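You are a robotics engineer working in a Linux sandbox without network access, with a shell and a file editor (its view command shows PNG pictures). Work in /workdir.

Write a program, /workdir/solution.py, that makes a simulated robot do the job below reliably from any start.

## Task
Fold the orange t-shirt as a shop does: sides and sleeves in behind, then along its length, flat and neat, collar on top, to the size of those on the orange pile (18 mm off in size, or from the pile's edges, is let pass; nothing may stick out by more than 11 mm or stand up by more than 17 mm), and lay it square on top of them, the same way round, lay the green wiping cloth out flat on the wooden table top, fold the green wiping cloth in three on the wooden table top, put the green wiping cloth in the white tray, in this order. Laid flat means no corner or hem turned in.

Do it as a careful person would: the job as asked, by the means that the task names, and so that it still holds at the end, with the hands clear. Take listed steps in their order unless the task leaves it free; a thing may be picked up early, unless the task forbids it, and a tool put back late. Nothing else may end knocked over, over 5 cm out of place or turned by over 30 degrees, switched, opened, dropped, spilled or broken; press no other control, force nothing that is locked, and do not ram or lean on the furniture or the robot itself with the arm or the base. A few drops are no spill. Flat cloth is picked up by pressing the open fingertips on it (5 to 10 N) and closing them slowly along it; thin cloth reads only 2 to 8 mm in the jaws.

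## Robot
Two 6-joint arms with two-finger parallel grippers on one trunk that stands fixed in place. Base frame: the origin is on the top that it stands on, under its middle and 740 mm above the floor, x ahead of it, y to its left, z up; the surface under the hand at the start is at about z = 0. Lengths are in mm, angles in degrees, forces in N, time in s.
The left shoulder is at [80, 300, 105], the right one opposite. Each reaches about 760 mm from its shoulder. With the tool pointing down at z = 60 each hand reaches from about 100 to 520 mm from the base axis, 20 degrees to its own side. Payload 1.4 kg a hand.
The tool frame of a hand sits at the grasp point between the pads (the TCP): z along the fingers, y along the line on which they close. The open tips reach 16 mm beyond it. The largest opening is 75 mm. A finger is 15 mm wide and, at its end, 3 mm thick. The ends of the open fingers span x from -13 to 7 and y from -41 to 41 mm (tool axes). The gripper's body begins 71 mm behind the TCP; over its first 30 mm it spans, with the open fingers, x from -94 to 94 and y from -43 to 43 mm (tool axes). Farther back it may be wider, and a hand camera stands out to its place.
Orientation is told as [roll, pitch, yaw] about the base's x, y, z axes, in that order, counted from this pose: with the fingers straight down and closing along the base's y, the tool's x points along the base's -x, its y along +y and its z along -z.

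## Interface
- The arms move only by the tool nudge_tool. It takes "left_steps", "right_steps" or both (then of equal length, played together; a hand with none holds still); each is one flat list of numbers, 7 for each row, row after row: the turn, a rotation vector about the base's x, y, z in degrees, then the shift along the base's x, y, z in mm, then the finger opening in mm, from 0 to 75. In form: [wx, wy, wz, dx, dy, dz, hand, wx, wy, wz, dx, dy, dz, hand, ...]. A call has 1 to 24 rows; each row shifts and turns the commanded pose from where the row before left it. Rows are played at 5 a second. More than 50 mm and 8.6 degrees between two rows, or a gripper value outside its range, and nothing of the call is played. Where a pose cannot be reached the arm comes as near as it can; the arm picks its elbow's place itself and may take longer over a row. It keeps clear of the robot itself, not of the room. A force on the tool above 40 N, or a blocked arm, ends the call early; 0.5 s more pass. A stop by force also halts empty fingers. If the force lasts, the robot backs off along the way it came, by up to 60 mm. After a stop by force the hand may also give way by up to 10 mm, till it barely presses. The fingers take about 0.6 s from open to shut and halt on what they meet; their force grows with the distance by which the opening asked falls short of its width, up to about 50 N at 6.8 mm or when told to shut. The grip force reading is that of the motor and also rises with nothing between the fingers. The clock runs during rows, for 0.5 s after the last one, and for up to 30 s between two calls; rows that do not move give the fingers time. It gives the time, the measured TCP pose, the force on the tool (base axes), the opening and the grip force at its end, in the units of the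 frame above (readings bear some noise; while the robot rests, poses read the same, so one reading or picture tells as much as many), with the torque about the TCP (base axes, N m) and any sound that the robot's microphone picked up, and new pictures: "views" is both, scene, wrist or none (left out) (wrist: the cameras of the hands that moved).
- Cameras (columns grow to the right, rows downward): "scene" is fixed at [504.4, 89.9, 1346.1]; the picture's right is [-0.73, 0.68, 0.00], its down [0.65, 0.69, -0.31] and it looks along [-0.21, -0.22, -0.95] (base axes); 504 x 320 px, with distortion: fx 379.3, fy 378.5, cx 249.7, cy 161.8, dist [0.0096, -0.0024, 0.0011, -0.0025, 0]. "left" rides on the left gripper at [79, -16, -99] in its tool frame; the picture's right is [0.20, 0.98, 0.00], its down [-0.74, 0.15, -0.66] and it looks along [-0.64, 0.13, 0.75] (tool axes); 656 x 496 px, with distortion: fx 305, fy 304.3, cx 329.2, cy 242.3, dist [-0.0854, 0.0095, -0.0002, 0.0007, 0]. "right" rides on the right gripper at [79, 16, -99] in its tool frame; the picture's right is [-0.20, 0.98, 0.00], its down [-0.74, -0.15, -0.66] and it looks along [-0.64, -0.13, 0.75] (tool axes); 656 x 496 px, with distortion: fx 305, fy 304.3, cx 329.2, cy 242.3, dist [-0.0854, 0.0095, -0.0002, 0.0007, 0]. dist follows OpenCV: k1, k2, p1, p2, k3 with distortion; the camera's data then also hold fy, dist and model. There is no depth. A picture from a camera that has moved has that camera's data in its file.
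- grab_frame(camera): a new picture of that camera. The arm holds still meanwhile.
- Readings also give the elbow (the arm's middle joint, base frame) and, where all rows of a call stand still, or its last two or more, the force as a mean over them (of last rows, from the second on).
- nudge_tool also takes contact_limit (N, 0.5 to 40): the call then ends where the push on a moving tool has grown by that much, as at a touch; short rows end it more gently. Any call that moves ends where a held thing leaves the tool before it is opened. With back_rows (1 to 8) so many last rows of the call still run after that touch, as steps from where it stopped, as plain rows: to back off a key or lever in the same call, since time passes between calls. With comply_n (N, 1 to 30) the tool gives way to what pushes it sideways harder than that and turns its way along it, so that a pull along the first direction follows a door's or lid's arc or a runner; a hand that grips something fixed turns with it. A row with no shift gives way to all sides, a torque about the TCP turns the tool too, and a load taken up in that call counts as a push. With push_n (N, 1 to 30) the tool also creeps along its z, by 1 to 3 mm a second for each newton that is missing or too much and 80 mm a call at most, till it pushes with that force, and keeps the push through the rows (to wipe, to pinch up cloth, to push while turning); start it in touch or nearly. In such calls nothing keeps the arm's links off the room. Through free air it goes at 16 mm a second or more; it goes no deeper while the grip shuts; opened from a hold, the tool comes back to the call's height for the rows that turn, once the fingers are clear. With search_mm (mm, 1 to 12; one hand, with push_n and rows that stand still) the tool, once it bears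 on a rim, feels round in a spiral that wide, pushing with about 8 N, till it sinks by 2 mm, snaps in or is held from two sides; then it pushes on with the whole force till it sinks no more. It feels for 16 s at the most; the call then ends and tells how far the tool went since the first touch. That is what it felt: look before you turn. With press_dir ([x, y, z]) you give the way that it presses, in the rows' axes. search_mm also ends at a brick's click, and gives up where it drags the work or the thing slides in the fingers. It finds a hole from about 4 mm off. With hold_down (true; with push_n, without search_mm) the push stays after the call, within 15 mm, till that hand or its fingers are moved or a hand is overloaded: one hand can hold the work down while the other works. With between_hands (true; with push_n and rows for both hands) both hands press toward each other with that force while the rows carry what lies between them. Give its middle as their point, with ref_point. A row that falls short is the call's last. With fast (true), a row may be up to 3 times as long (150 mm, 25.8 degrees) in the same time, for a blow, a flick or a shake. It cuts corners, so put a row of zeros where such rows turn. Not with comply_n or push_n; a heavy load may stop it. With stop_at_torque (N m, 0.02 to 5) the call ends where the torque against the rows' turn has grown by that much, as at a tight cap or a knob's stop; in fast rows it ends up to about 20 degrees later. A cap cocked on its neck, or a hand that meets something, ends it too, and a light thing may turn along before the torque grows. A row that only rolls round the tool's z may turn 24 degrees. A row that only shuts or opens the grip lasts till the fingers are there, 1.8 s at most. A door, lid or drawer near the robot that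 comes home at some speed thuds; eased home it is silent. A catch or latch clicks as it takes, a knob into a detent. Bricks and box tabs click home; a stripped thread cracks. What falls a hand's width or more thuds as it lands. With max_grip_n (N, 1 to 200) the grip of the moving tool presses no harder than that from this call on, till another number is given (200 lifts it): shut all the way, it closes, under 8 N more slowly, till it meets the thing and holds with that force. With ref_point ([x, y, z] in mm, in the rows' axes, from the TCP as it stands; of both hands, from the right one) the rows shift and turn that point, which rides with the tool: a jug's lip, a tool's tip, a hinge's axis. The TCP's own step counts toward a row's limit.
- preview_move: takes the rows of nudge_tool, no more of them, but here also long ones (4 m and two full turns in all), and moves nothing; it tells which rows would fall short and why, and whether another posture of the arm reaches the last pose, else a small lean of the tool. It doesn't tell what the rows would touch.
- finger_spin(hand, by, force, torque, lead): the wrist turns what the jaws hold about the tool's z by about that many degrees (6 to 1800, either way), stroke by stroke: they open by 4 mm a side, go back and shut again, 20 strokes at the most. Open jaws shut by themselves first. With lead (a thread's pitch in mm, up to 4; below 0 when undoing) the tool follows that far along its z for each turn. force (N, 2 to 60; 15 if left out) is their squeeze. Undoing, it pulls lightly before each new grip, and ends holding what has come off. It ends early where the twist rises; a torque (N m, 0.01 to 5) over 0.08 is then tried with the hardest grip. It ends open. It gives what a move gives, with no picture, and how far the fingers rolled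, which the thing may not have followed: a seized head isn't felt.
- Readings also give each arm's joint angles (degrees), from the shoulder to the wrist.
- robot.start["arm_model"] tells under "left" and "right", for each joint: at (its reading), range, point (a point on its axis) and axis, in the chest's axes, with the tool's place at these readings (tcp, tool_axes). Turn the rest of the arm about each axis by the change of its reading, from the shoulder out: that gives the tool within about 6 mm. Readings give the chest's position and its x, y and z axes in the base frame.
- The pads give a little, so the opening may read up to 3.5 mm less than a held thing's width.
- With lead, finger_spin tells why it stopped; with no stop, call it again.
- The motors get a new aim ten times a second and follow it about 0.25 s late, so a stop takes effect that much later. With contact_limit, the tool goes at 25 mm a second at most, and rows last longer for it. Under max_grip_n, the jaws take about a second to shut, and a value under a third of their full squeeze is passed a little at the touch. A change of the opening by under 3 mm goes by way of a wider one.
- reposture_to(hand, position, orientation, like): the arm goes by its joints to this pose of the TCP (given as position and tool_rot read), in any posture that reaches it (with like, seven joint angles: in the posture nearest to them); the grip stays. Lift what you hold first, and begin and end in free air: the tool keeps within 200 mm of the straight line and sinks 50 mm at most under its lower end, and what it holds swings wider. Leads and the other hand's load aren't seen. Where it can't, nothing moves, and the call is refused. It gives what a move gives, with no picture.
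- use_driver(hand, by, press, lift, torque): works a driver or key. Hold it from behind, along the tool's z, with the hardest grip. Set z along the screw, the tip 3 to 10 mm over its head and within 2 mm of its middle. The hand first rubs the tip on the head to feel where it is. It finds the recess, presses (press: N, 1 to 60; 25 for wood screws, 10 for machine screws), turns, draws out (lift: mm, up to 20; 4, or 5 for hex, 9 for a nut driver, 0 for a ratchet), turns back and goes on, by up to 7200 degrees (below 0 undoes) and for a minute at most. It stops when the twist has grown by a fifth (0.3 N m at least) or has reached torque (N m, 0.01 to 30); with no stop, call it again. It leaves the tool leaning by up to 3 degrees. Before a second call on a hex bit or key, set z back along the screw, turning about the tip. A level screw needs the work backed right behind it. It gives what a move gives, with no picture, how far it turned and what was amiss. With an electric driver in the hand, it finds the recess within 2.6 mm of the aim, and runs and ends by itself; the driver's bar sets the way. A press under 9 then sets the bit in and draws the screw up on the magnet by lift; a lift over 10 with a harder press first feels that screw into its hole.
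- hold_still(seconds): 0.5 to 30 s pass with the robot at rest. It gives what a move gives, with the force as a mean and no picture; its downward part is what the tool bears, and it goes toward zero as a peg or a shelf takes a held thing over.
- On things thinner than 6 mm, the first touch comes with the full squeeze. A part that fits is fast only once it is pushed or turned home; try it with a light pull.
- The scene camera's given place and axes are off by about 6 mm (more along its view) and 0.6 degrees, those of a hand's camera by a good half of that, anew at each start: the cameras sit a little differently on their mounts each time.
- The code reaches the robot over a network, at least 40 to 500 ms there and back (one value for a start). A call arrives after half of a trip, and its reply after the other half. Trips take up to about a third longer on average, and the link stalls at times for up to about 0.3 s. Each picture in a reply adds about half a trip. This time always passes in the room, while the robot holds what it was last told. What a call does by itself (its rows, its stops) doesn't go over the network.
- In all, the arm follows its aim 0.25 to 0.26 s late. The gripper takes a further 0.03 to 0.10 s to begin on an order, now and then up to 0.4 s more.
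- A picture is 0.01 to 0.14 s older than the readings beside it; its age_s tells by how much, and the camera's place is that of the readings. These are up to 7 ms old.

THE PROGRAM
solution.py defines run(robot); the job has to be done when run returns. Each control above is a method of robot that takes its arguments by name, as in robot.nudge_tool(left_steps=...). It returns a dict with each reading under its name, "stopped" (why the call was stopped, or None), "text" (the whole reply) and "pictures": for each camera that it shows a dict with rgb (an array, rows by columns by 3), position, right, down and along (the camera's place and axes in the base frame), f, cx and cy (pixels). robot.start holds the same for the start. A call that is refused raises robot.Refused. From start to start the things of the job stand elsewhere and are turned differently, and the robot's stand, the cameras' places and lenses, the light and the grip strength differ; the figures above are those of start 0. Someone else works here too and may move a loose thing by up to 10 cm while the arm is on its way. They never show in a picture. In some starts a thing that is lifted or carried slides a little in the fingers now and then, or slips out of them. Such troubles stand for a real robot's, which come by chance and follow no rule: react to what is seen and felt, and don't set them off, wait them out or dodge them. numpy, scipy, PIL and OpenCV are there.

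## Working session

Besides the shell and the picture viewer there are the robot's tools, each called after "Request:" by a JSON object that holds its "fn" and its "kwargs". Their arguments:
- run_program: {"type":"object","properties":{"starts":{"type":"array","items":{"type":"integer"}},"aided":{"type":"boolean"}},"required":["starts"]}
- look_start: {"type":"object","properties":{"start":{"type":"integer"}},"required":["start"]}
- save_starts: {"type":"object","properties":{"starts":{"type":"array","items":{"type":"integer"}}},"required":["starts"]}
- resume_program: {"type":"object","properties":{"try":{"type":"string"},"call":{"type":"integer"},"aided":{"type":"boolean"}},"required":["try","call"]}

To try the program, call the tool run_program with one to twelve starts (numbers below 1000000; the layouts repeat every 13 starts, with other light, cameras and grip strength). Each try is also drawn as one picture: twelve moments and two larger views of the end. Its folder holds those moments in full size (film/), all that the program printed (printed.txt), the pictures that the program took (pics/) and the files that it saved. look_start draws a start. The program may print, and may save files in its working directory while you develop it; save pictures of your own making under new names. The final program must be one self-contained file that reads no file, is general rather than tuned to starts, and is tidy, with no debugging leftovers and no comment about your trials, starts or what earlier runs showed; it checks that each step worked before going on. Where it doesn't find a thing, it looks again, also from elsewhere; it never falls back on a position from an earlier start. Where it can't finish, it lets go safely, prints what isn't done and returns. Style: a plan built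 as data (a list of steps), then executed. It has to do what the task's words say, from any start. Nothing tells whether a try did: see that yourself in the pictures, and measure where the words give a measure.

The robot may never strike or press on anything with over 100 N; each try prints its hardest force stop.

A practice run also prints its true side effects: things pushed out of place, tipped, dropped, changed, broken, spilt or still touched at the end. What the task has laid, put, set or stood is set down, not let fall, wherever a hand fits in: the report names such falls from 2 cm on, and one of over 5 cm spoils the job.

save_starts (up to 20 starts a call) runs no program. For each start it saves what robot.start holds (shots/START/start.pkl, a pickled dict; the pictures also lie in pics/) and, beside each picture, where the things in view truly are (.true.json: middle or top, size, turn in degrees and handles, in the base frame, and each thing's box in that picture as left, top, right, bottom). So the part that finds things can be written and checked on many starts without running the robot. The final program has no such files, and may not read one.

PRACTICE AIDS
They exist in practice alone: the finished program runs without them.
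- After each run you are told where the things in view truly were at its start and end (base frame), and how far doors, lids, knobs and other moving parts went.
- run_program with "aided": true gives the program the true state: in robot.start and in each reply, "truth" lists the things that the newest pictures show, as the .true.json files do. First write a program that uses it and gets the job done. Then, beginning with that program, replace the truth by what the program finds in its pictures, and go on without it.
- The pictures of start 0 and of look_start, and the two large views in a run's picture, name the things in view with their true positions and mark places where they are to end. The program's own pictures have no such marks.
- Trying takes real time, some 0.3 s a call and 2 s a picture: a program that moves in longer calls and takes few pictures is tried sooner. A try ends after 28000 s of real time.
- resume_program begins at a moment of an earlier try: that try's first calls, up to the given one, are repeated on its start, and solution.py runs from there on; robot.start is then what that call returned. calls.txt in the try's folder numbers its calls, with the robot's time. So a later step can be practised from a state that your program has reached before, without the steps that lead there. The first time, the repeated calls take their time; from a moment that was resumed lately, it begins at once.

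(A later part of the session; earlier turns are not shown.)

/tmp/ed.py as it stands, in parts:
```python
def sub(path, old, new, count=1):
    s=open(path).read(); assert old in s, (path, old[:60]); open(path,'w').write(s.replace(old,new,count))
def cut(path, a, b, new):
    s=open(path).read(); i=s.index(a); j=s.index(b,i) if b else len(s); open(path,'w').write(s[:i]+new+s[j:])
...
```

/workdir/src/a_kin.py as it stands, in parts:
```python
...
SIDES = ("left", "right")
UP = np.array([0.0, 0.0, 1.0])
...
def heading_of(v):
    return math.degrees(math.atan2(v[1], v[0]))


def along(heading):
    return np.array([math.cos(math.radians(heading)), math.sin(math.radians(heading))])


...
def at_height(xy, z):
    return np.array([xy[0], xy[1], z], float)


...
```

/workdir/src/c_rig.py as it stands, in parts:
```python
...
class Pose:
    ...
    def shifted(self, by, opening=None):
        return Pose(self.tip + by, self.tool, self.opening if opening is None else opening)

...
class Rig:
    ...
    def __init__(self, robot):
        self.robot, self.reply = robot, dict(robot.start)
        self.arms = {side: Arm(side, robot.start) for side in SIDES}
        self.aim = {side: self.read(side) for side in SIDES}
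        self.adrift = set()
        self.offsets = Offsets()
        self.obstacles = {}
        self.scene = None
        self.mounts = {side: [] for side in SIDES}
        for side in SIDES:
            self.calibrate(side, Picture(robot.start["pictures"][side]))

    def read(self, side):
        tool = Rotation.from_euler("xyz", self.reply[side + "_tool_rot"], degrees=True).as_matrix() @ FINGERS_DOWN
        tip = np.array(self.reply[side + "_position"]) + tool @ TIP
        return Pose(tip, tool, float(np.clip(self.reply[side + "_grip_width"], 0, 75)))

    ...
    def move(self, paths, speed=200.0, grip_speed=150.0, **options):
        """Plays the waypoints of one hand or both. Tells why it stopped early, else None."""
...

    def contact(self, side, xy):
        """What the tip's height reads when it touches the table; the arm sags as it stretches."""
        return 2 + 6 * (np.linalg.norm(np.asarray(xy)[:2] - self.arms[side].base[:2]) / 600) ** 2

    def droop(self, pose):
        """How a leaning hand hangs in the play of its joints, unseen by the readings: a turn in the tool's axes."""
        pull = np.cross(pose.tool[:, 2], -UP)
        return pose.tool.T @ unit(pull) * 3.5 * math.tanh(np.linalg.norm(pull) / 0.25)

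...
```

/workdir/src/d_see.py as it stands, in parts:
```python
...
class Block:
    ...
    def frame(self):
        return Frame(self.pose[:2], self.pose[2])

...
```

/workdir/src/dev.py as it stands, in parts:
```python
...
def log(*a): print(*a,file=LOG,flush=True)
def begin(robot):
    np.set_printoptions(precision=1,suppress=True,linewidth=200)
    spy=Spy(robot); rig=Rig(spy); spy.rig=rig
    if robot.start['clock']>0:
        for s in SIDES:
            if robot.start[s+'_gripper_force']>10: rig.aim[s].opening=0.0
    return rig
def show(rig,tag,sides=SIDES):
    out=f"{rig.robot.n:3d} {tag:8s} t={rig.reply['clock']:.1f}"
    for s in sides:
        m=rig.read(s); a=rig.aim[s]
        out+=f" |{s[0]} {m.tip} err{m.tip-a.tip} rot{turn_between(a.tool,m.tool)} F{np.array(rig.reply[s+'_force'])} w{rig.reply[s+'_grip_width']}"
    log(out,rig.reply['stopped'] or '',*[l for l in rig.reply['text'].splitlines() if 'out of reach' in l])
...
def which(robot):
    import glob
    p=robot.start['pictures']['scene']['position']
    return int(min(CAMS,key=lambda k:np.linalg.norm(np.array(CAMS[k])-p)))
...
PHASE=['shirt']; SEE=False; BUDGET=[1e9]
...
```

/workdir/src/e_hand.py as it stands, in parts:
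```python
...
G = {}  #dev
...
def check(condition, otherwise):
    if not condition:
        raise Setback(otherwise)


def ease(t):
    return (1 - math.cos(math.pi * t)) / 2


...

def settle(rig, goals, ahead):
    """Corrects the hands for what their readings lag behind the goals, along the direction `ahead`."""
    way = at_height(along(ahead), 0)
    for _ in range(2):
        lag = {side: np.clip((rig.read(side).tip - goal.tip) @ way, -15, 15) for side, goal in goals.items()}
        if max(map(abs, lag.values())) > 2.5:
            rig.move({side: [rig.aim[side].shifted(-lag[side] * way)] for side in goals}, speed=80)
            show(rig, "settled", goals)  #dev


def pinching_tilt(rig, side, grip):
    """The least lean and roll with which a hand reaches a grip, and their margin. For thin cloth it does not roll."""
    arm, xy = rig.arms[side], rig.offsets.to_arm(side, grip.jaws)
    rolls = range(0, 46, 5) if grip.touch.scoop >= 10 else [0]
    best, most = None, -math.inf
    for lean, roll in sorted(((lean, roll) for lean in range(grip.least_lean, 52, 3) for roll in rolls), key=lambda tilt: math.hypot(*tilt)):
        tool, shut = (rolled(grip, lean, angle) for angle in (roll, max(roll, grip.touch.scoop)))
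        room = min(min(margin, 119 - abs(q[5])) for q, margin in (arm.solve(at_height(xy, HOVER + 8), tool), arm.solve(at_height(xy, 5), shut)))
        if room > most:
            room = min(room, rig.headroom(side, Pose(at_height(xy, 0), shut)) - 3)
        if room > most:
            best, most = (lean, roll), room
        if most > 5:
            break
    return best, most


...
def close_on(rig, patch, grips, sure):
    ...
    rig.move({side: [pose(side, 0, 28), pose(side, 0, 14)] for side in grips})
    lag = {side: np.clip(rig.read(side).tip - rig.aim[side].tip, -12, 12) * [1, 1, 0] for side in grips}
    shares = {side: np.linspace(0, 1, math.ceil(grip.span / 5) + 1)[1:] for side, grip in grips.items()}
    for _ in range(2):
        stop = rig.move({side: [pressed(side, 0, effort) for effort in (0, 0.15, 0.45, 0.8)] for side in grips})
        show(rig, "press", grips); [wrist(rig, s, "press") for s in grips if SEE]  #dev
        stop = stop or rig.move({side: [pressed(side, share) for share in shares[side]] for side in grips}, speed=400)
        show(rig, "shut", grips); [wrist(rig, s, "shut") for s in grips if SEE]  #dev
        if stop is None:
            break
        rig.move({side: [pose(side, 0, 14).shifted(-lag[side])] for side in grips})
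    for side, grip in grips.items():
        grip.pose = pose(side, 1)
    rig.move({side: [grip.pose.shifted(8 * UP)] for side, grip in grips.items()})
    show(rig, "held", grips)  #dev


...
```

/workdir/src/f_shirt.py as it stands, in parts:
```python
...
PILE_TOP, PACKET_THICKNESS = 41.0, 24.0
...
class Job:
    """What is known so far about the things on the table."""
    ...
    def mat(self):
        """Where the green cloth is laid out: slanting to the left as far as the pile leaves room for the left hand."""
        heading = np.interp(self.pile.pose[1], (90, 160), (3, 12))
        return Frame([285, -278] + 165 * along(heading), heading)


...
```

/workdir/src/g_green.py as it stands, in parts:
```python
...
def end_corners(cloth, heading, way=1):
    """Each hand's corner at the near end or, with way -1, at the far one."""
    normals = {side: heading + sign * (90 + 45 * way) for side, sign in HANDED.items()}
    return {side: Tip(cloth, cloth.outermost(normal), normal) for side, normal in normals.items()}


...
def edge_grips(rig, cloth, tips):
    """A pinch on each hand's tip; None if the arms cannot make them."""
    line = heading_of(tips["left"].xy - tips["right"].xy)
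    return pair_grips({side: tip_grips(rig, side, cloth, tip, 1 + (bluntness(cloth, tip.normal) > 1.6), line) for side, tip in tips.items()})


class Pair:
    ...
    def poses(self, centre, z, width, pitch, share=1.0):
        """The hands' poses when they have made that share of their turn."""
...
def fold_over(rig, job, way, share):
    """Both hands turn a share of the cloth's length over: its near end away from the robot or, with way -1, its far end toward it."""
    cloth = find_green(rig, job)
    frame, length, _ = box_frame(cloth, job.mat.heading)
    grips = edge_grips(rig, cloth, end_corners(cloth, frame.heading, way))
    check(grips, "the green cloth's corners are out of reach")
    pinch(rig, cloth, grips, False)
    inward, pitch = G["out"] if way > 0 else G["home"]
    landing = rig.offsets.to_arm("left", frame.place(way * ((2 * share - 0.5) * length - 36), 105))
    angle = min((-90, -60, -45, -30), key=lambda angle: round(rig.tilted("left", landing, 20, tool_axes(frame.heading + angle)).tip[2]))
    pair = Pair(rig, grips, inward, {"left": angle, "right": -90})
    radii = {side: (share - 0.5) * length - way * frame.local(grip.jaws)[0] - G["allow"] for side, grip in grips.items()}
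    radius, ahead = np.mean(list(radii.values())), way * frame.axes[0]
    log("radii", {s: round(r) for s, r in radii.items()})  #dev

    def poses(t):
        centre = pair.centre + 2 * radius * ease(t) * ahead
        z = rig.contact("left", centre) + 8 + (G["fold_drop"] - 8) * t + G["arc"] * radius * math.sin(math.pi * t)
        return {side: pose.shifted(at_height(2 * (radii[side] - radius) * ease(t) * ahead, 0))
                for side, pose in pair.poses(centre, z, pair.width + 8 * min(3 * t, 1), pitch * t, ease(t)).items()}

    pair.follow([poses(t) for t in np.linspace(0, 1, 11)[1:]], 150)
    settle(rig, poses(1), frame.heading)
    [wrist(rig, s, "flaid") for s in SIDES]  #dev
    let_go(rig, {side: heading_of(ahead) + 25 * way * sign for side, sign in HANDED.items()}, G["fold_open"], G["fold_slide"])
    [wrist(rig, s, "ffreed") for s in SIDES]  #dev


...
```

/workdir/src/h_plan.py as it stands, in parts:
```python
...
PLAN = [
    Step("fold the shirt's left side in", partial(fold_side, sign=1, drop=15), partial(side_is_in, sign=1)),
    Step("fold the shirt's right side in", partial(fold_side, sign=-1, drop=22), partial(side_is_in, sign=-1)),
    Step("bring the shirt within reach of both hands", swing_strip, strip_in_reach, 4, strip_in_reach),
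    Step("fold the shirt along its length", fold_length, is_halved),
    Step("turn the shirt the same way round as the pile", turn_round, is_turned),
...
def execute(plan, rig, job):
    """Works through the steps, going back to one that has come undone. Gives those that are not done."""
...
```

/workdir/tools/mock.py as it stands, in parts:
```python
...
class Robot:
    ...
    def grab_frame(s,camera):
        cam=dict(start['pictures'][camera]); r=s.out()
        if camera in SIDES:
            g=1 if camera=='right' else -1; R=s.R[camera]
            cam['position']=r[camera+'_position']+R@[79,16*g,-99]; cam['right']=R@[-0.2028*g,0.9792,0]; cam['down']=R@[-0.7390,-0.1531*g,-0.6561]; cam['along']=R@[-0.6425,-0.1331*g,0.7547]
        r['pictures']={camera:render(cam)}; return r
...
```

```bash
cd /workdir; cat > /tmp/p1.py <<'E'
exec(open('/tmp/ed.py').read())
sub(c,'''        self.mounts = {side: [] for side in SIDES}
''','''        self.mounts, self.touches = {side: [] for side in SIDES}, {side: [] for side in SIDES}
        self.sag = {"left": (2.0, 9.0), "right": (2.0, 3.0)}
''')
cut(c,'    def contact(self','    def droop','''    def stretch(self, side, xy):
        return (np.linalg.norm(np.asarray(xy)[:2] - self.arms[side].base[:2]) / 600) ** 2

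    def contact(self, side, xy):
        """What the tip's height reads when it touches the table; the arm sags as it stretches."""
        return self.sag[side][0] + self.sag[side][1] * self.stretch(side, xy)

    def touched(self, side):
        """Learns an arm's sag from the height that it reads while it presses on the table."""
        tip, rows = self.read(side).tip, self.touches[side]
        if not rows:
            rows += [(1.3, 0, 1.3 * self.sag[side][0]), (0, 0.3, 0.3 * self.sag[side][1])]
        expected = self.contact(side, tip)
        rows.append((1, self.stretch(side, tip), np.clip(tip[2], expected - 12, expected + 10)))
        self.sag[side] = np.linalg.lstsq(np.array(rows)[:, :2], np.array(rows)[:, 2], rcond=None)[0]

''')
sub(e,'''        if stop is None:
            break
''','''        if stop is None:
            for side in grips:
                rig.touched(side)
            break
''')
cut(e,'def settle(','def pinching_tilt','''def settle(rig, goals, ahead, level=False):
    """Corrects the hands for what their readings lag behind the goals, along the direction `ahead` and, with `level`, in height."""
    ways = np.array([at_height(along(ahead), 0), UP * level])
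    for _ in range(2):
        lag = {side: np.clip(ways @ (rig.read(side).tip - goal.tip), -15, 15) for side, goal in goals.items()}
        if np.abs(list(lag.values())).max() > 2.5:
            rig.move({side: [rig.aim[side].shifted(-lag[side] @ ways)] for side in goals}, speed=80)
            show(rig, "settled", goals)  #dev


''')
sub(g,'''        z = rig.contact("left", centre) + 8 + (G["fold_drop"] - 8) * t + G["arc"] * radius * math.sin(math.pi * t)
        return {side: pose.shifted(at_height(2 * (radii[side] - radius) * ease(t) * ahead, 0))
                for side, pose in pair.poses(centre, z, pair.width + 8 * min(3 * t, 1), pitch * t, ease(t)).items()}
''','''        z = 8 + (G["fold_drop"] - 8) * t + G["arc"] * radius * math.sin(math.pi * t)
        return {side: pose.shifted(at_height(2 * (radii[side] - radius) * ease(t) * ahead, rig.contact(side, pose.tip)))
                for side, pose in pair.poses(centre, z, pair.width + 8 * min(3 * t, 1), pitch * t, ease(t)).items()}
''')
sub(g,'settle(rig, poses(1), frame.heading)','settle(rig, poses(1), frame.heading, True)')
sub(g,'''    grips = edge_grips(rig, cloth, end_corners(cloth, frame.heading, way))
    check(grips, "the green cloth's corners are out of reach")
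''','''    G["margin"], kept = G["fold_margin"], G["margin"]  #dev
    grips = edge_grips(rig, cloth, end_corners(cloth, frame.heading, way))
    G["margin"] = kept  #dev
    check(grips, "the green cloth's corners are out of reach")
''')
sub(g,'fade=0)','fade=0, fold_margin=30)')
sub(g,'heading_of(ahead) + 25 * way * sign for','heading_of(ahead) + G["splay"] * way * sign for')
sub(g,'fade=0,','fade=0, splay=25,')
E
python3 /tmp/p1.py; cat > src/e19.py <<'E'


def run(robot):
    robot.start['pictures']={c:robot.grab_frame(camera=c)['pictures'][c] for c in ('scene','left','right')}
    rig=begin(robot); n=which(robot); job=Job(); BUDGET[0]=1150
    job.pile.pose=np.array({7:(574,187,4),9:(502,145,9),1:(523,164,10),5:(556,151,14)}[n],float); rig.obstacles[job.pile]=PILE_TOP+40; job.green_at=job.mat.origin; PHASE[0]='green'
    G.update(VARIANT); log('ROUND',0,VARIANT)
    log('LEFT',[s.aim for s in execute(PLAN[7:7+STEPS],rig,job)]); log('wall',time.time()-rig.robot.t0)
E
cat > tools/var.sh <<'E'
#!/bin/bash
# var.sh STEPS "dict args"
cd /workdir; echo "STEPS=$1; VARIANT=dict($2)" > src/var.py; tools/build.sh a_kin.py b_cam.py c_rig.py d_see.py e_hand.py f_shirt.py g_green.py h_plan.py dev.py e19.py var.py
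E
chmod +x tools/var.sh; tools/var.sh 3 "fold_drop=8, fold_open=22, fold_slide=50, allow=5, splay=10"; grep -E "^(green|oblong|TRUTH|STEP)" runs/024_start5/log.txt | grep -B4 -m1 "STEP fold the green" | cut -c1-250; grep -E "^(green|oblong|TRUTH|STEP)" runs/024_start7/log.txt | grep -B4 -m1 "STEP fold the green"| cut -c1-250; cat runs/025_start7/calls.txt | head -3
```

```text
built
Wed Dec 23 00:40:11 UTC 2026
TRUTH 103 173.2 {'centre': [448.0, -244.0, 2.0], 'top_z': 15.0, 'own_corners': [[286.0, -400.0, 1.0], [242.0, -159.0, 1.0], [610.0, -85.0, 13.0], [640.0, -314.0, 15.0]], 'lies_open': 0.99}
oblong 1 12.0 [15.7  1.6] 10 378 248 [ 3.9  0.7  7.1 10.9  2.5]
oblong 0.33 30 [15.7  1.6] 10 378 248 [254.1   0.7   7.1  10.9   2.5]
oblong 1 26 [15.7  1.6] 10 378 248 [ 3.9  0.7  7.1 10.9  2.5]
STEP fold the green cloth in three call 103 t 173.2
TRUTH 109 174.7 {'centre': [444.0, -238.0, 1.0], 'top_z': 10.0, 'own_corners': [[597.0, -68.0, 1.0], [659.0, -312.0, 1.0], [290.0, -406.0, 10.0], [230.0, -169.0, 7.0]], 'lies_open': 1.0}
oblong 1 12.0 [ 1.  -0.5] 14 379 244 [9.3 3.4 3.2 0.7 1.6]
oblong 0.33 30 [ 1.  -0.5] 14 379 244 [261.3   3.4   3.2   0.7   1.6]
oblong 1 26 [ 1.  -0.5] 14 379 244 [9.3 3.4 3.2 0.7 1.6]
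STEP fold the green cloth in three call 109 t 174.7
1 2.0 s nudge_tool
2 2.0 s grab_frame
3 4.4 s nudge_tool
```

Request:
{"fn": "resume_program", "kwargs": {"try": "024_start7", "call": 109, "aided": true}}

```text
start 7: the program ran to its end; ended at 230 s after 42 calls; force stops 0; side effects: camp tee on the floor; picture: runs/027_start7/film.png
truly, at the start (base frame, mm): orange t-shirt middle [441.0, -249.0, 2.0], its own corners (two of the hem, then the upper outer ends) [[701.0, -67.0, 2.0], [701.0, -431.0, 3.0], [314.0, -524.0, 3.0], [314.0, 26.0, 3.0]], the middle of its top edge [217.0, -249.0, 2.0], 100% lying open; green wiping cloth middle [178.0, -642.0, 19.0], its own corners [[216.0, -750.0, 1.0], [147.0, -708.0, 1.0], [57.0, -626.0, 1.0], [262.0, -684.0, 1.0]], 28% lying open; wooden table top top [340.0, -159.0, 0.0], turned 90.0 degrees; wiper tray top [290.0, 226.0, 4.0], turned 90.0 degrees; white tray middle [290.0, 226.0, 13.0], turned 90.0 degrees; folded orange t-shirt middle [574.0, 187.0, 31.0], turned 94.0 degrees; folded orange t-shirt middle [573.0, 193.0, 10.0], turned 91.0 degrees
truly, at the end (base frame, mm): green wiping cloth middle [277.0, -228.0, 4.0], its own corners [[222.0, -110.0, 22.0], [238.0, -359.0, 18.0], [332.0, -349.0, 3.0], [315.0, -105.0, 3.0]], 36% lying open; wooden table top top [340.0, -159.0, 0.0], turned 90.0 degrees; wiper tray top [290.0, 226.0, 4.0], turned 90.0 degrees; white tray middle [290.0, 226.0, 13.0], turned 90.0 degrees; folded orange t-shirt middle [574.0, 187.0, 31.0], turned 94.0 degrees; folded orange t-shirt middle [573.0, 193.0, 10.0], turned 91.0 degrees
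```

```bash
cd /workdir; ls runs | tail -2
```

```text
026_start33
027_start7
```

```bash
cd /workdir; cat > tools/fv.py <<'E'
import sys,glob
from PIL import Image, ImageDraw
# fv.py dirs... : one row per try: left wrist laid, freed, top views
rows=[]; H=210
for d in sys.argv[1:]:
    d=glob.glob('/workdir/runs/'+d+'*')[0]; fs=sorted(glob.glob(d+'/w_*_f*.png')+glob.glob(d+'/top_*.png')[:],key=lambda f:int(f.split('/')[-1].split('_')[1])); ims=[]; k=0; last=None
    for f in fs:
        n=f.split('/')[-1]
        if n.startswith('w_'):
            k+=1; last='w'
            if k%4 in (1,2,3): ims.append(Image.open(f).rotate(180).crop((80,170,580,470)).resize((int(H*500/300*0.75),int(H*0.75))).point(lambda v:int(255*(v/255)**0.75)))
        elif last=='w':
            last='t'; x0,x1,y0,y1=180,700,-450,-30
            im=Image.open(f).crop([int(v/1.5) for v in (450-y1,760-x1,450-y0,760-x0)]); ims.append(im.resize((int(H*im.size[0]/im.size[1]),H)))
    rows.append((d.split('/')[-1],ims))
W=Image.new('RGB',(max(sum(i.size[0] for i in r) for _,r in rows),H*len(rows)))
for j,(n,r) in enumerate(rows):
    x=0
    for i in r: W.paste(i,(x,j*H)); x+=i.size[0]
    ImageDraw.Draw(W).text((3,j*H+H-30),n,fill=(255,255,255))
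W.save('/workdir/v/a.png'); print(W.size)
E
python3 tools/fv.py 025 027; grep -E "settled|held|TRUTH|oblong|radii|wall" runs/027_start7/log.txt | sed -E 's/rot\[[^]]*\]//g' | cut -c1-220 | uniq
```

```text
(2172, 420)
TRUTH 2 176.1 {'centre': [444.0, -238.0, 1.0], 'top_z': 10.0, 'own_corners': [[597.0, -68.0, 1.0], [659.0, -312.0, 1.0], [290.0, -406.0, 10.0], [230.0, -169.0, 7.0]], 'lies_open': 1.0}
oblong 0.67 30 [ 1.  -0.5] 14 379 244 [135.4   3.5   2.8   0.8   1.6]
  9 held     t=184.9 |l [ 263.1 -176.6    8.2] err[-4.8  0.9 -6.1]  F[-1.4  3.5 -0.3] w2.1 |r [ 303.1 -364.6   11.5] err[-8.2  0.3  0.4]  F[-0.9  0.  -2.1] w2.0 
radii {'left': 83, 'right': 91}
 11 settled  t=188.4 |l [ 429.9 -135.9   10. ] err[-7.6 -4.5 -0.1]  F[-2.7  4.1  0. ] w2.3 |r [ 489.4 -327.1   10.6] err[-2.4 -2.7 11.7]  F[-0.3 -0.3  0.6] w2.0 
 12 settled  t=189.2 |l [ 429.6 -135.4   14.6] err[-7.2 -3.8 -0.7]  F[-1.8  2.3  0. ] w2.3 |r [ 490.1 -326.2    9.7] err[-2.4 -2.   8.9]  F[-2.   0.2  0.4] w2.0 
TRUTH 19 194.8 {'centre': [483.0, -227.0, 3.0], 'top_z': 17.0, 'own_corners': [[595.0, -67.0, 1.0], [657.0, -310.0, 1.0], [512.0, -351.0, 3.0], [473.0, -114.0, 3.0]], 'lies_open': 0.68}
oblong 0.67 30 [61.3  3. ] 14 254 246 [6.6 1.2 4.3 0.2 4.3]
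TRUTH 23 202.0 {'centre': [352.0, -233.0, 2.0], 'top_z': 19.0, 'own_corners': [[497.0, -96.0, 1.0], [513.0, -346.0, 1.0], [353.0, -356.0, 3.0], [354.0, -125.0, 3.0]], 'lies_open': 0.7}
oblong 0.67 30 [-68.3  22.3] 3 266 244 [20.   2.9  7.6  1.4  2.6]
oblong 0.33 30 [-68.3  22.3] 3 266 244 [146.    2.9   7.6   1.4   2.6]
oblong 0.67 30 [-68.3  22.3] 3 266 244 [20.   2.9  7.6  1.4  2.6]
 30 held     t=211.7 |l [ 470.1 -119.5   11.9] err[ 1.9 -3.  -4.5]  F[-1.2  1.9  1.1] w2.3 |r [ 473.3 -321.9    5.4] err[-5.2 -0.2 -4.8]  F[ 1.5 -0.3  0.3] w2.7 
radii {'left': 98, 'right': 94}
 32 settled  t=215.3 |l [ 272.9 -129.9   12.1] err[-1.2 -6.6 -3.1]  F[ 0.4 -2.2  1.2] w2.3 |r [ 289.5 -334.9    8.9] err[-5.6  1.1  8.7]  F[-0.3  0.1  1. ] w2.7 
TRUTH 39 230.3 {'centre': [277.0, -228.0, 4.0], 'top_z': 22.0, 'own_corners': [[222.0, -110.0, 22.0], [238.0, -359.0, 18.0], [332.0, -349.0, 3.0], [315.0, -105.0, 3.0]], 'lies_open': 0.36}
oblong 0.33 30 [-157.7   44.7] 4 128 250 [3.6 2.6 0.7 1.3 5.5]
wall 75.6196141242981
```

View /workdir/v/a.png

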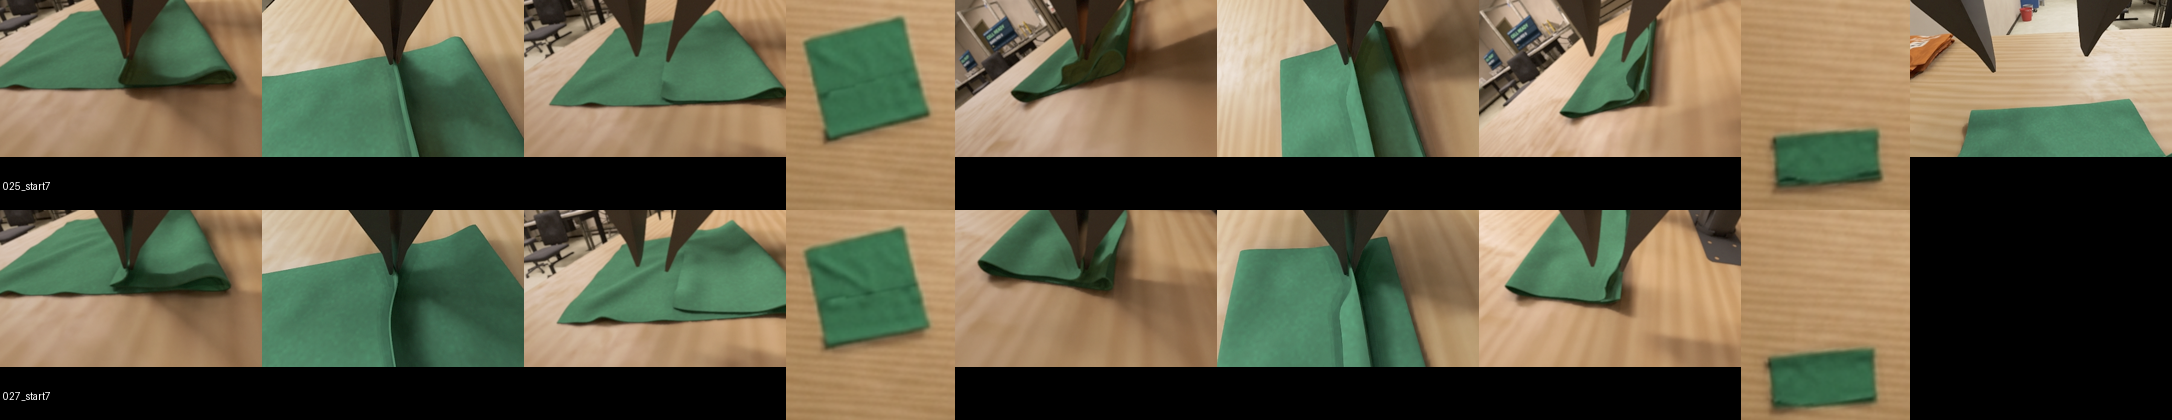

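```bash
cd /workdir; tools/var.sh 3 "fold_drop=20, fold_open=24, fold_slide=30, allow=3, splay=25, fold_margin=36"
```

```text
built
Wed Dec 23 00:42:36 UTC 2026
```

Request:
{"fn": "resume_program", "kwargs": {"try": "024_start7", "call": 109, "aided": true}}

```text
start 7: the program ran to its end; ended at 222 s after 42 calls; force stops 0; side effects: camp tee on the floor; picture: runs/028_start7/film.png
truly, at the start (base frame, mm): orange t-shirt middle [441.0, -249.0, 2.0], its own corners (two of the hem, then the upper outer ends) [[701.0, -67.0, 2.0], [701.0, -431.0, 3.0], [314.0, -524.0, 3.0], [314.0, 26.0, 3.0]], the middle of its top edge [217.0, -249.0, 2.0], 100% lying open; green wiping cloth middle [178.0, -642.0, 19.0], its own corners [[216.0, -750.0, 1.0], [147.0, -708.0, 1.0], [57.0, -626.0, 1.0], [262.0, -684.0, 1.0]], 28% lying open; wooden table top top [340.0, -159.0, 0.0], turned 90.0 degrees; wiper tray top [290.0, 226.0, 4.0], turned 90.0 degrees; white tray middle [290.0, 226.0, 13.0], turned 90.0 degrees; folded orange t-shirt middle [574.0, 187.0, 31.0], turned 94.0 degrees; folded orange t-shirt middle [573.0, 193.0, 10.0], turned 91.0 degrees
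truly, at the end (base frame, mm): green wiping cloth middle [307.0, -236.0, 4.0], its own corners [[241.0, -118.0, 22.0], [278.0, -362.0, 22.0], [372.0, -358.0, 3.0], [355.0, -124.0, 7.0]], 35% lying open; wooden table top top [340.0, -159.0, 0.0], turned 90.0 degrees; wiper tray top [290.0, 226.0, 4.0], turned 90.0 degrees; white tray middle [290.0, 226.0, 13.0], turned 90.0 degrees; folded orange t-shirt middle [574.0, 187.0, 31.0], turned 94.0 degrees; folded orange t-shirt middle [573.0, 193.0, 10.0], turned 91.0 degrees
```

```bash
cd /workdir; tools/var.sh 3 "fold_drop=8, fold_open=22, fold_slide=50, allow=5, splay=10, fold_margin=36"
```

```text
built
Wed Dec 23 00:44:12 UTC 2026
```

Request:
{"fn": "resume_program", "kwargs": {"try": "024_start7", "call": 109, "aided": true}}

```text
start 7: the program ran to its end; ended at 228 s after 41 calls; force stops 0; side effects: camp tee on the floor; picture: runs/029_start7/film.png
truly, at the start (base frame, mm): orange t-shirt middle [441.0, -249.0, 2.0], its own corners (two of the hem, then the upper outer ends) [[701.0, -67.0, 2.0], [701.0, -431.0, 3.0], [314.0, -524.0, 3.0], [314.0, 26.0, 3.0]], the middle of its top edge [217.0, -249.0, 2.0], 100% lying open; green wiping cloth middle [178.0, -642.0, 19.0], its own corners [[216.0, -750.0, 1.0], [147.0, -708.0, 1.0], [57.0, -626.0, 1.0], [262.0, -684.0, 1.0]], 28% lying open; wooden table top top [340.0, -159.0, 0.0], turned 90.0 degrees; wiper tray top [290.0, 226.0, 4.0], turned 90.0 degrees; white tray middle [290.0, 226.0, 13.0], turned 90.0 degrees; folded orange t-shirt middle [574.0, 187.0, 31.0], turned 94.0 degrees; folded orange t-shirt middle [573.0, 193.0, 10.0], turned 91.0 degrees
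truly, at the end (base frame, mm): green wiping cloth middle [268.0, -234.0, 4.0], its own corners [[201.0, -117.0, 19.0], [249.0, -363.0, 20.0], [338.0, -351.0, 3.0], [290.0, -115.0, 15.0]], 36% lying open; wooden table top top [340.0, -159.0, 0.0], turned 90.0 degrees; wiper tray top [290.0, 226.0, 4.0], turned 90.0 degrees; white tray middle [290.0, 226.0, 13.0], turned 90.0 degrees; folded orange t-shirt middle [574.0, 187.0, 31.0], turned 94.0 degrees; folded orange t-shirt middle [573.0, 193.0, 10.0], turned 91.0 degrees
```

```bash
cd /workdir; tools/var.sh 3 "fold_drop=8, fold_open=10, fold_slide=55, allow=8, splay=10, fold_margin=36"
```

```text
built
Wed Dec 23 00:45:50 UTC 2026
```

Request:
{"fn": "resume_program", "kwargs": {"try": "024_start7", "call": 109, "aided": true}}

```text
start 7: the program ran to its end; ended at 196 s after 22 calls; force stops 0; side effects: camp tee on the floor; picture: runs/030_start7/film.png
truly, at the start (base frame, mm): orange t-shirt middle [441.0, -249.0, 2.0], its own corners (two of the hem, then the upper outer ends) [[701.0, -67.0, 2.0], [701.0, -431.0, 3.0], [314.0, -524.0, 3.0], [314.0, 26.0, 3.0]], the middle of its top edge [217.0, -249.0, 2.0], 100% lying open; green wiping cloth middle [178.0, -642.0, 19.0], its own corners [[216.0, -750.0, 1.0], [147.0, -708.0, 1.0], [57.0, -626.0, 1.0], [262.0, -684.0, 1.0]], 28% lying open; wooden table top top [340.0, -159.0, 0.0], turned 90.0 degrees; wiper tray top [290.0, 226.0, 4.0], turned 90.0 degrees; white tray middle [290.0, 226.0, 13.0], turned 90.0 degrees; folded orange t-shirt middle [574.0, 187.0, 31.0], turned 94.0 degrees; folded orange t-shirt middle [573.0, 193.0, 10.0], turned 91.0 degrees
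truly, at the end (base frame, mm): green wiping cloth middle [521.0, -3.0, 20.0], its own corners [[682.0, -35.0, 1.0], [512.0, -217.0, 9.0], [580.0, 18.0, 2.0], [429.0, 170.0, 34.0]], 50% lying open; wooden table top top [340.0, -159.0, 0.0], turned 90.0 degrees; wiper tray top [290.0, 226.0, 4.0], turned 90.0 degrees; white tray middle [290.0, 226.0, 13.0], turned 90.0 degrees; folded orange t-shirt middle [574.0, 187.0, 31.0], turned 94.0 degrees; folded orange t-shirt middle [573.0, 193.0, 10.0], turned 91.0 degrees
Setback in the step 'fold the green cloth's near third in': the green cloth's corners are out of reach
Setback in the step 'fold the green cloth's near third in': the green cloth's corners are out of reach
Setback in the step 'fold the green cloth's near third in': the green cloth's corners are out of reach
Setback in the step 'fold the green cloth's near third in': the green cloth's corners are out of reach
```

```bash
cd /workdir; python3 tools/fv.py 028 029 030; for r in 028 029 030; do echo $r; grep -E "held|TRUTH|oblong|SETB|MISS" runs/${r}_start7/log.txt | sed -E 's/(rot|err|F)\[[^]]*\]//g' | cut -c1-200 | uniq | grep -v "oblong.*\[1[0-9][0-9]\." | tail -n +2; done
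```

```text
(1910, 630)
028
  9 held     t=186.0 |l [ 268.  -180.8    8.6]    w2.6 |r [ 308.6 -358.4   11. ]    w1.7 
TRUTH 18 195.0 {'centre': [487.0, -222.0, 3.0], 'top_z': 18.0, 'own_corners': [[591.0, -65.0, 1.0], [653.0, -309.0, 1.0], [524.0, -343.0, 3.0], [484.0, -109.0, 10.0]], 'lies_open': 0.64}
oblong 0.67 30 [66.4  6.7] 13 237 246 [16.8  1.1 -0.8  0.8 -0.1]
TRUTH 22 202.2 {'centre': [346.0, -232.0, 2.0], 'top_z': 16.0, 'own_corners': [[478.0, -93.0, 1.0], [501.0, -342.0, 1.0], [366.0, -356.0, 3.0], [355.0, -123.0, 11.0]], 'lies_open': 0.67}
oblong 0.67 30 [-75.1  25. ] 5 251 245 [3.6 2.  2.5 1.7 2.3]
oblong 0.67 30 [-75.1  25. ] 5 251 245 [3.6 2.  2.5 1.7 2.3]
 29 held     t=211.6 |l [ 448.9 -124.3   12.9]    w2.7 |r [ 453.  -311.4    5.8]    w2.6 
TRUTH 39 221.8 {'centre': [307.0, -236.0, 4.0], 'top_z': 22.0, 'own_corners': [[241.0, -118.0, 22.0], [278.0, -362.0, 22.0], [372.0, -358.0, 3.0], [355.0, -124.0, 7.0]], 'lies_open': 0.35}
oblong 0.33 30 [-133.1   32.3] 4 121 249 [8.6 2.  0.7 1.8 3.2]
029
  9 held     t=186.5 |l [ 268.3 -182.9    8.2]    w2.2 |r [ 307.6 -358.4   10.3]    w2.0 
TRUTH 18 196.0 {'centre': [503.0, -211.0, 3.0], 'top_z': 17.0, 'own_corners': [[643.0, -80.0, 1.0], [653.0, -327.0, 1.0], [509.0, -336.0, 3.0], [511.0, -99.0, 15.0]], 'lies_open': 0.65}
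oblong 0.67 30 [84.   8.4] 1 248 243 [3.6 3.6 1.2 0.2 3.2]
TRUTH 22 204.7 {'centre': [337.0, -234.0, 2.0], 'top_z': 16.0, 'own_corners': [[470.0, -92.0, 1.0], [496.0, -341.0, 1.0], [353.0, -356.0, 3.0], [332.0, -121.0, 16.0]], 'lies_open': 0.67}
oblong 0.67 30 [-81.6  24.8] 6 252 243 [7.2 3.8 0.6 1.  2.3]
oblong 0.67 30 [-81.6  24.8] 6 252 243 [7.2 3.8 0.6 1.  2.3]
 29 held     t=214.1 |l [ 442.5 -125.1   12.5]    w2.6 |r [ 452.4 -308.8    8.3]    w2.5 
TRUTH 38 228.2 {'centre': [268.0, -234.0, 4.0], 'top_z': 21.0, 'own_corners': [[201.0, -117.0, 19.0], [249.0, -363.0, 20.0], [338.0, -351.0, 3.0], [290.0, -115.0, 15.0]], 'lies_open': 0.36}
oblong 0.33 30 [-169.6   41.7] 8 123 249 [ 7.   2.1 -0.2  0.9  4.2]
030
  9 held     t=185.9 |l [ 267.8 -180.8    8.5]    w2.2 |r [ 307.8 -357.4    9.7]    w1.8 
TRUTH 19 195.9 {'centre': [521.0, -3.0, 20.0], 'top_z': 72.0, 'own_corners': [[682.0, -35.0, 1.0], [512.0, -217.0, 9.0], [580.0, 18.0, 2.0], [429.0, 170.0, 34.0]], 'lies_open': 0.5}
SETBACK the green cloth's corners are out of reach
SETBACK the green cloth's corners are out of reach
SETBACK the green cloth's corners are out of reach
SETBACK the green cloth's corners are out of reach
```

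View /workdir/v/a.png

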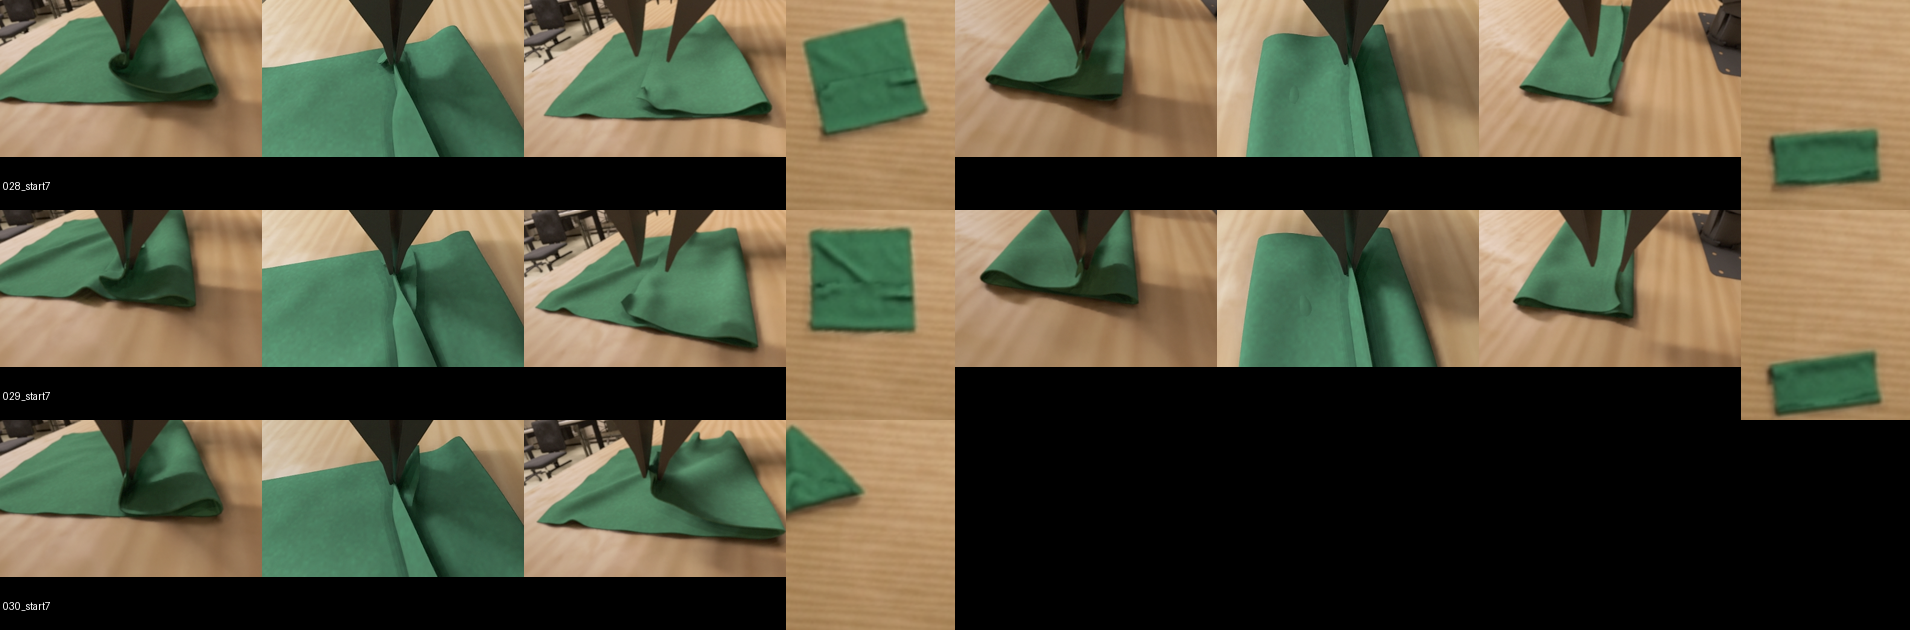

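```bash
cd /workdir; f(){ sed -E 's/(rot|F)\[[^]]*\]//g; s/  +/ /g' | cut -c1-${1:-230}; }; grep -n -B9 -A1 "SETBACK.*other arm" runs/026_start21/log.txt | grep -vE "TRUTH|taut" | f 260 | head -34; echo; grep -A3 "SETBACK right hand out" runs/026_start21/log.txt | f 300 | head -3;  grep -B5 "SETBACK right hand out" runs/026_start21/log.txt | f 300 | head -6; echo; grep -B6 "SETBACK left hand out" runs/026_start32/log.txt | f 300
```

```text
199-196 carry t=359.1 |l [ 290.7 -172.1 384. ] err[-1.1 2.4 3. ] w2.3 |r [ 332.7 -371.3 379.8] err[-2.1 5.6 -1.2] w2.2 
201-197 carry t=360.3 |l [ 291.5 -178.1 385.2] err[-0.4 -3.8 4.2] w2.4 |r [ 335.8 -380.7 382.7] err[-2.5 11.8 1.7] w2.2 
203-198 carry t=361.4 |l [ 291.5 -179.4 387.5] err[-0.5 -5.2 6.5] w2.4 |r [ 337.2 -388.2 381.6] err[-4.6 19.8 0.6] w2.2 
205-199 carry t=363.4 |l [ 198.8 -209. 396.5] err[ 16.9 -10.5 15.5] w2.3 |r [ 234.8 -415. 389.2] err[5.4 4.4 6.1] w2.2 
206-200 carry t=364.8 |l [ 197.4 -207.4 395.1] err[0. 0. 0.] w2.2 |r [ 234.1 -413.3 382.9] err[0. 0. 0.] w2.2 left hand out of reach, approached as far as the arm can: row 1 (row 1: the arm would meet the other arm; short by 4.0 mm and 0.0 degrees)
207:SETBACK left hand out of reach, approached as far as the arm can: row 1 (row 1: the arm would meet the other arm; short by 4.0 mm and 0.0 degrees)
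208-202 free t=367.9 |l [ 181.3 -164.1 424.9] err[-12.2 5.5 -15. ] w22.2 |r [ 231.6 -452.4 394.7] err[ 0.2 -8.6 -5.8] w22.4 
--
298-way 1 across ['right']
299-281 carry t=501.9 |l [ 292.8 -172.5 374.7] err[ 1.6 2.3 -6.3] w2.9 |r [ 324.2 -320.4 380.4] err[ 2.9 -3.7 -0.6] w2.0 
300-282 carry t=502.9 |l [ 292. -174.2 376.7] err[ 0.7 0.5 -4.3] w2.9 |r [ 323.4 -329.6 379.8] err[-1.4 2.7 -1.2] w2.0 
302-283 carry t=503.9 |l [ 292.2 -176.7 380.3] err[ 0.8 -2.1 -0.7] w2.9 |r [ 326.2 -338.9 379.6] err[-2.1 9. -1.4] w2.0 
304-284 carry t=505.1 |l [ 290.2 -180.7 384. ] err[-1.4 -6.2 3. ] w2.9 |r [ 327.7 -348.9 379.5] err[-4.1 14.6 -1.5] w2.0 
306-285 carry t=507.0 |l [ 208. -206.6 391.8] err[0. 0. 0.] w2.9 |r [ 259.3 -373.1 391.7] err[0. 0. 0.] w2.0 right hand out of reach, approached as far as the arm can: row 5 (row 5: the arm would meet the other arm; short by 41.0 mm and 14.0 degrees)
307:SETBACK right hand out of reach, approached as far as the arm can: row 5 (row 5: the arm would meet the other arm; short by 41.0 mm and 14.0 degrees)
308-287 free t=510.4 |l [ 198.4 -159.4 430.9] err[-6.6 6.9 -3.6] w21.6 |r [ 256. -412. 401.9] err[ 0.5 -6.8 -5.2] w22.0 
--
379-353 carry t=624.4 |l [ 291.2 -170.7 382.1] err[-0.1 4. 1.1] w3.4 |r [ 324.5 -322. 382. ] err[1.4 2.5 1. ] w2.2 
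380-354 carry t=625.5 |l [ 291.2 -171. 381.6] err[-0.2 3.7 0.6] w3.4 |r [ 324. -333.7 380.8] err[-2.5 6.3 -0.2] w2.2 
382-355 carry t=626.7 |l [ 291. -174. 382.4] err[-0.6 0.5 1.4] w3.6 |r [ 325.9 -343.8 382.8] err[-4.1 11.8 1.8] w2.2 
384-356 carry t=627.7 |l [ 290.4 -176.9 385.6] err[-1.2 -2.5 4.6] w3.6 |r [ 326.9 -351.5 381.5] err[-6.6 19.6 0.5] w2.2 
386-357 carry t=630.0 |l [ 189.7 -230.8 422. ] err[ 8.1 -32.1 41. ] w4.0 |r [ 245.4 -412.1 444.7] err[ 8. 45.6 28. ] w2.3 
387-358 carry t=631.1 |l [ 189.4 -231.9 410.3] err[0. 0. 0.] w3.7 |r [ 241.4 -411.7 428. ] err[0. 0. 0.] w2.3 right hand out of reach, approached as far as the arm can: row 1 (row 1: the arm would meet the other arm; short by 8.0 mm and 2.0 degrees)
388:SETBACK right hand out of reach, approached as far as the arm can: row 1 (row 1: the arm would meet the other arm; short by 8.0 mm and 2.0 degrees)
389-360 free t=634.1 |l [ 187.3 -198.1 459.9] err[ -4. 2.1 -15.9] w22.0 |r [ 241.6 -452.2 485.1] err[-2.3 -8.2 -1.6] w22.6 
--
431-way 1 across ['right']
432-398 carry t=700.0 |l [ 293.1 -175.1 372.9] err[ 1.8 -0.4 -8.1] w2.7 |r [ 326.7 -327. 381.7] err[ 3.5 -2.1 0.7] w2.2 
433-399 carry t=701.2 |l [ 292.8 -175.6 372. ] err[ 1.4 -0.9 -9. ] w2.7 |r [ 326.3 -338.3 379. ] err[-0.3 2.3 -2. ] w2.2 
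435-400 carry t=702.3 |l [ 291.8 -179.6 376.5] err[ 0.3 -5. -4.5] w2.7 |r [ 327.8 -345.7 381.3] err[-2.4 10.3 0.3] w2.2 
437-401 carry t=703.3 |l [ 289.2 -184.6 381. ] err[ -2.5 -10.2 0. ] w3.2 |r [ 328.1 -354.7 379.8] err[-5.5 16.9 -1.2] w2.2 
439-402 carry t=704.9 |l [ 277.8 -186.9 381.2] err[0. 0. 0.] w2.8 |r [ 316.6 -345.3 378.5] err[0. 0. 0.] w2.2 stopped in row 4 (left hand): the arm was blocked (arm near the other arm); the commanded pose is now the measured one left hand out of reach, approac
440:SETBACK stopped in row 4 (left hand): the arm was blocked (arm near the other arm); the commanded pose is now the measured one
441-404 free t=709.6 |l [ 278.7 -144.5 110.9] err[ 0.9 6.4 -5.2] w22.3 |r [ 318.7 -382.6 72. ] err[ 2.1 -1.3 -3. ] w22.3 

SETBACK right hand out of reach, approached as far as the arm can: row 4 (row 4: the arm would meet the robot's body; short by 19.0 mm and 2.0 degrees)
TRUTH 218 391.3 {'centre': [208.0, -272.0, 11.0], 'top_z': 37.0, 'own_corners': [[178.0, -112.0, 1.0], [129.0, -337.0, 1.0], [188.0, -411.0, 1.0], [190.0, -180.0, 1.0]], 'lies_open': 0.31}
oblong 1 12.0 [-227.5 45.3] -90 282 113 [241.3 133.9 37.9 31.3 39.4]
210 press t=379.0 |r [ 167.3 -124.9 4.7] err[0.6 1.9 5.5] w41.2 
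211 shut t=381.6 |r [ 176.1 -136.7 2.5] err[-0.6 15.1 6.7] w0.8 
212 held t=383.2 |r [ 170.9 -145.2 7.5] err[0. 0. 0.] w0.3 stopped in row 1 (right hand): the held thing left the tool; the commanded pose is now the measured one
213 free t=385.2 |r [ 164.2 -136.4 57.5] err[-0.4 -3.7 -5. ] w22.1 
214 above t=386.8 |r [ 197.1 -272. 49.2] err[0. 0. 0.] w54.0 right hand out of reach, approached as far as the arm can: row 4 (row 4: the arm would meet the robot's body; short by 19.0 mm and 2.0 degrees)
SETBACK right hand out of reach, approached as far as the arm can: row 4 (row 4: the arm would meet the robot's body; short by 19.0 mm and 2.0 degrees)

249 press t=386.0 |r [ 402.5 -271.8 0.3] err[7.3 3.1 8. ] w41.3 
250 shut t=388.5 |r [ 417.9 -276.2 0.4] err[-1.2 7.4 11.4] w2.1 
251 held t=389.4 |r [ 423.9 -273.9 8.1] err[-4.7 1.7 -4.1] w2.1 
lay slant -35 width 195 {'left': array([ 5., 35.]), 'right': array([-107., 29.])}
way 1 across ['right']
252 carry t=392.5 |l [ 332.1 -157.2 389.3] err[0. 0. 0.] w1.8 |r [ 344.7 -341.5 378.1] err[0. 0. 0.] w2.1 left hand out of reach, approached as far as the arm can: row 12 (row 12: the arm can't take that pose from this posture; short by 13.0 mm and 1.0 degrees)
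SETBACK left hand out of reach, approached as far as the arm can: row 12 (row 12: the arm can't take that pose from this posture; short by 13.0 mm and 1.0 degrees)
```

```bash
cd /workdir; f(){ sed -E 's/(rot)\[[^]]*\]//g; s/  +/ /g' | cut -c1-${1:-230}; }; grep -A22 "call 400 t" runs/026_start2/log.txt | grep -vE "TRUTH|oblong" | f 300; grep -B3 "SETBACK stopped in row 9" runs/026_start2/log.txt | f 300; echo; grep -A40 "within reach call 223" runs/026_start22/log.txt | grep -E "oblong|reach|slid" | uniq | f 200 | head -14
```

```text
STEP fold the green cloth's far third in call 400 t 613.5
401 above t=616.5 |l [ 472.3 -118.8 66.9] err[0. 0. 0.] F[-4. 2.5 -2.4] w42.2 |r [ 491. -337.6 56.7] err[0. 0. 0.] F[ 3.8 -0.9 -0.4] w42.2 stopped in row 7 (left hand): the force on the tool passed its limit at 40 N (the readings are from after the stop); the commanded pose is now the measured one
SETBACK stopped in row 7 (left hand): the force on the tool passed its limit at 40 N (the readings are from after the stop); the commanded pose is now the measured one
reach 567 228
STEP fold the green cloth's far third in call 406 t 621.2
407 above t=624.2 |l [ 474.9 -118.6 73.2] err[0. 0. 0.] F[ 0.1 -0.8 -0.1] w42.5 |r [ 488.4 -341.1 57.2] err[0. 0. 0.] F[ 2.6 -2. 0.3] w42.2 stopped in row 7 (left hand): the force on the tool passed its limit at 40 N (the readings are from after the stop); the commanded pose is now the measured one
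SETBACK stopped in row 7 (left hand): the force on the tool passed its limit at 40 N (the readings are from after the stop); the commanded pose is now the measured one
reach 567 228
STEP fold the green cloth's far third in call 412 t 628.7
413 above t=631.6 |l [ 469.2 -129.9 78.1] err[ 8.1 2.7 29.6] F[-4.7 5.3 3.9] w42.4 |r [ 499.3 -317.6 54.6] err[-0.6 2. 6.4] F[-1.4 0.3 0.5] w41.9 
edge left TipGrip [ 473.5 -113.4] None bite 32.0 head -74 tilt (33, 0) normal 16 fit 0.44 [ 30.5 32.9 -10.3 -2.5 6.5 2.8]
SETBACK the cloth is not where it was seen
reach 567 228
STEP fold the green cloth's far third in call 417 t 635.1
476 carry t=722.5 |l [ 311.7 -177.6 396.6] err[ -9. -13.5 15.6] F[-1.3 -1.5 -2.6] w2.4 |r [ 358.7 -353.9 382.9] err[-5.9 16.6 1.9] F[-0.8 4.6 -2.4] w1.4 
taut 211 183
477 carry t=725.9 |l [ 649.1 -109.1 390.7] err[0. 0. 0.] F[-2.7 1.7 -2.7] w2.4 |r [ 698.9 -268.6 368. ] err[0. 0. 0.] F[2.2 0.1 0.9] w1.4 stopped in row 9 (left hand): the arm was blocked; the commanded pose is now the measured one
SETBACK stopped in row 9 (left hand): the arm was blocked; the commanded pose is now the measured one

STEP bring the green cloth's far end within reach call 223 t 354.4
225 slid t=360.0 |r [ 242.8 -234.6 55.5] err[-2.4 -3. -2.2] F[ 0.2 -0.6 0.1] w0.0 
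oblong 0.67 30 [-92.1 10.8] -5 246 251 [12.1 3.5 12.4 6.5 3.8]
reach 609 202
oblong 0.67 30 [-92.1 10.8] -5 246 251 [12.1 3.5 12.4 6.5 3.8]
STEP bring the green cloth's far end within reach call 227 t 362.0
229 slid t=367.5 |r [ 241.7 -235.7 54.6] err[-3.4 0.7 -3.1] F[-1. 0. -1.6] w0.0 
oblong 0.67 30 [-97.7 12.4] -5 249 250 [ 8.9 3. 12.4 9. 3.6]
reach 606 195
oblong 0.67 30 [-97.7 12.4] -5 249 250 [ 8.9 3. 12.4 9. 3.6]
STEP bring the green cloth's far end within reach call 231 t 369.6
233 slid t=375.0 |r [ 243.8 -237.1 54.5] err[-1.4 -0.5 -3.2] F[-0.5 0.4 -0.5] w0.0 
oblong 0.67 30 [-97.9 12.5] -5 250 250 [ 8.4 3. 13.4 9.8 3.5]
reach 606 195
```

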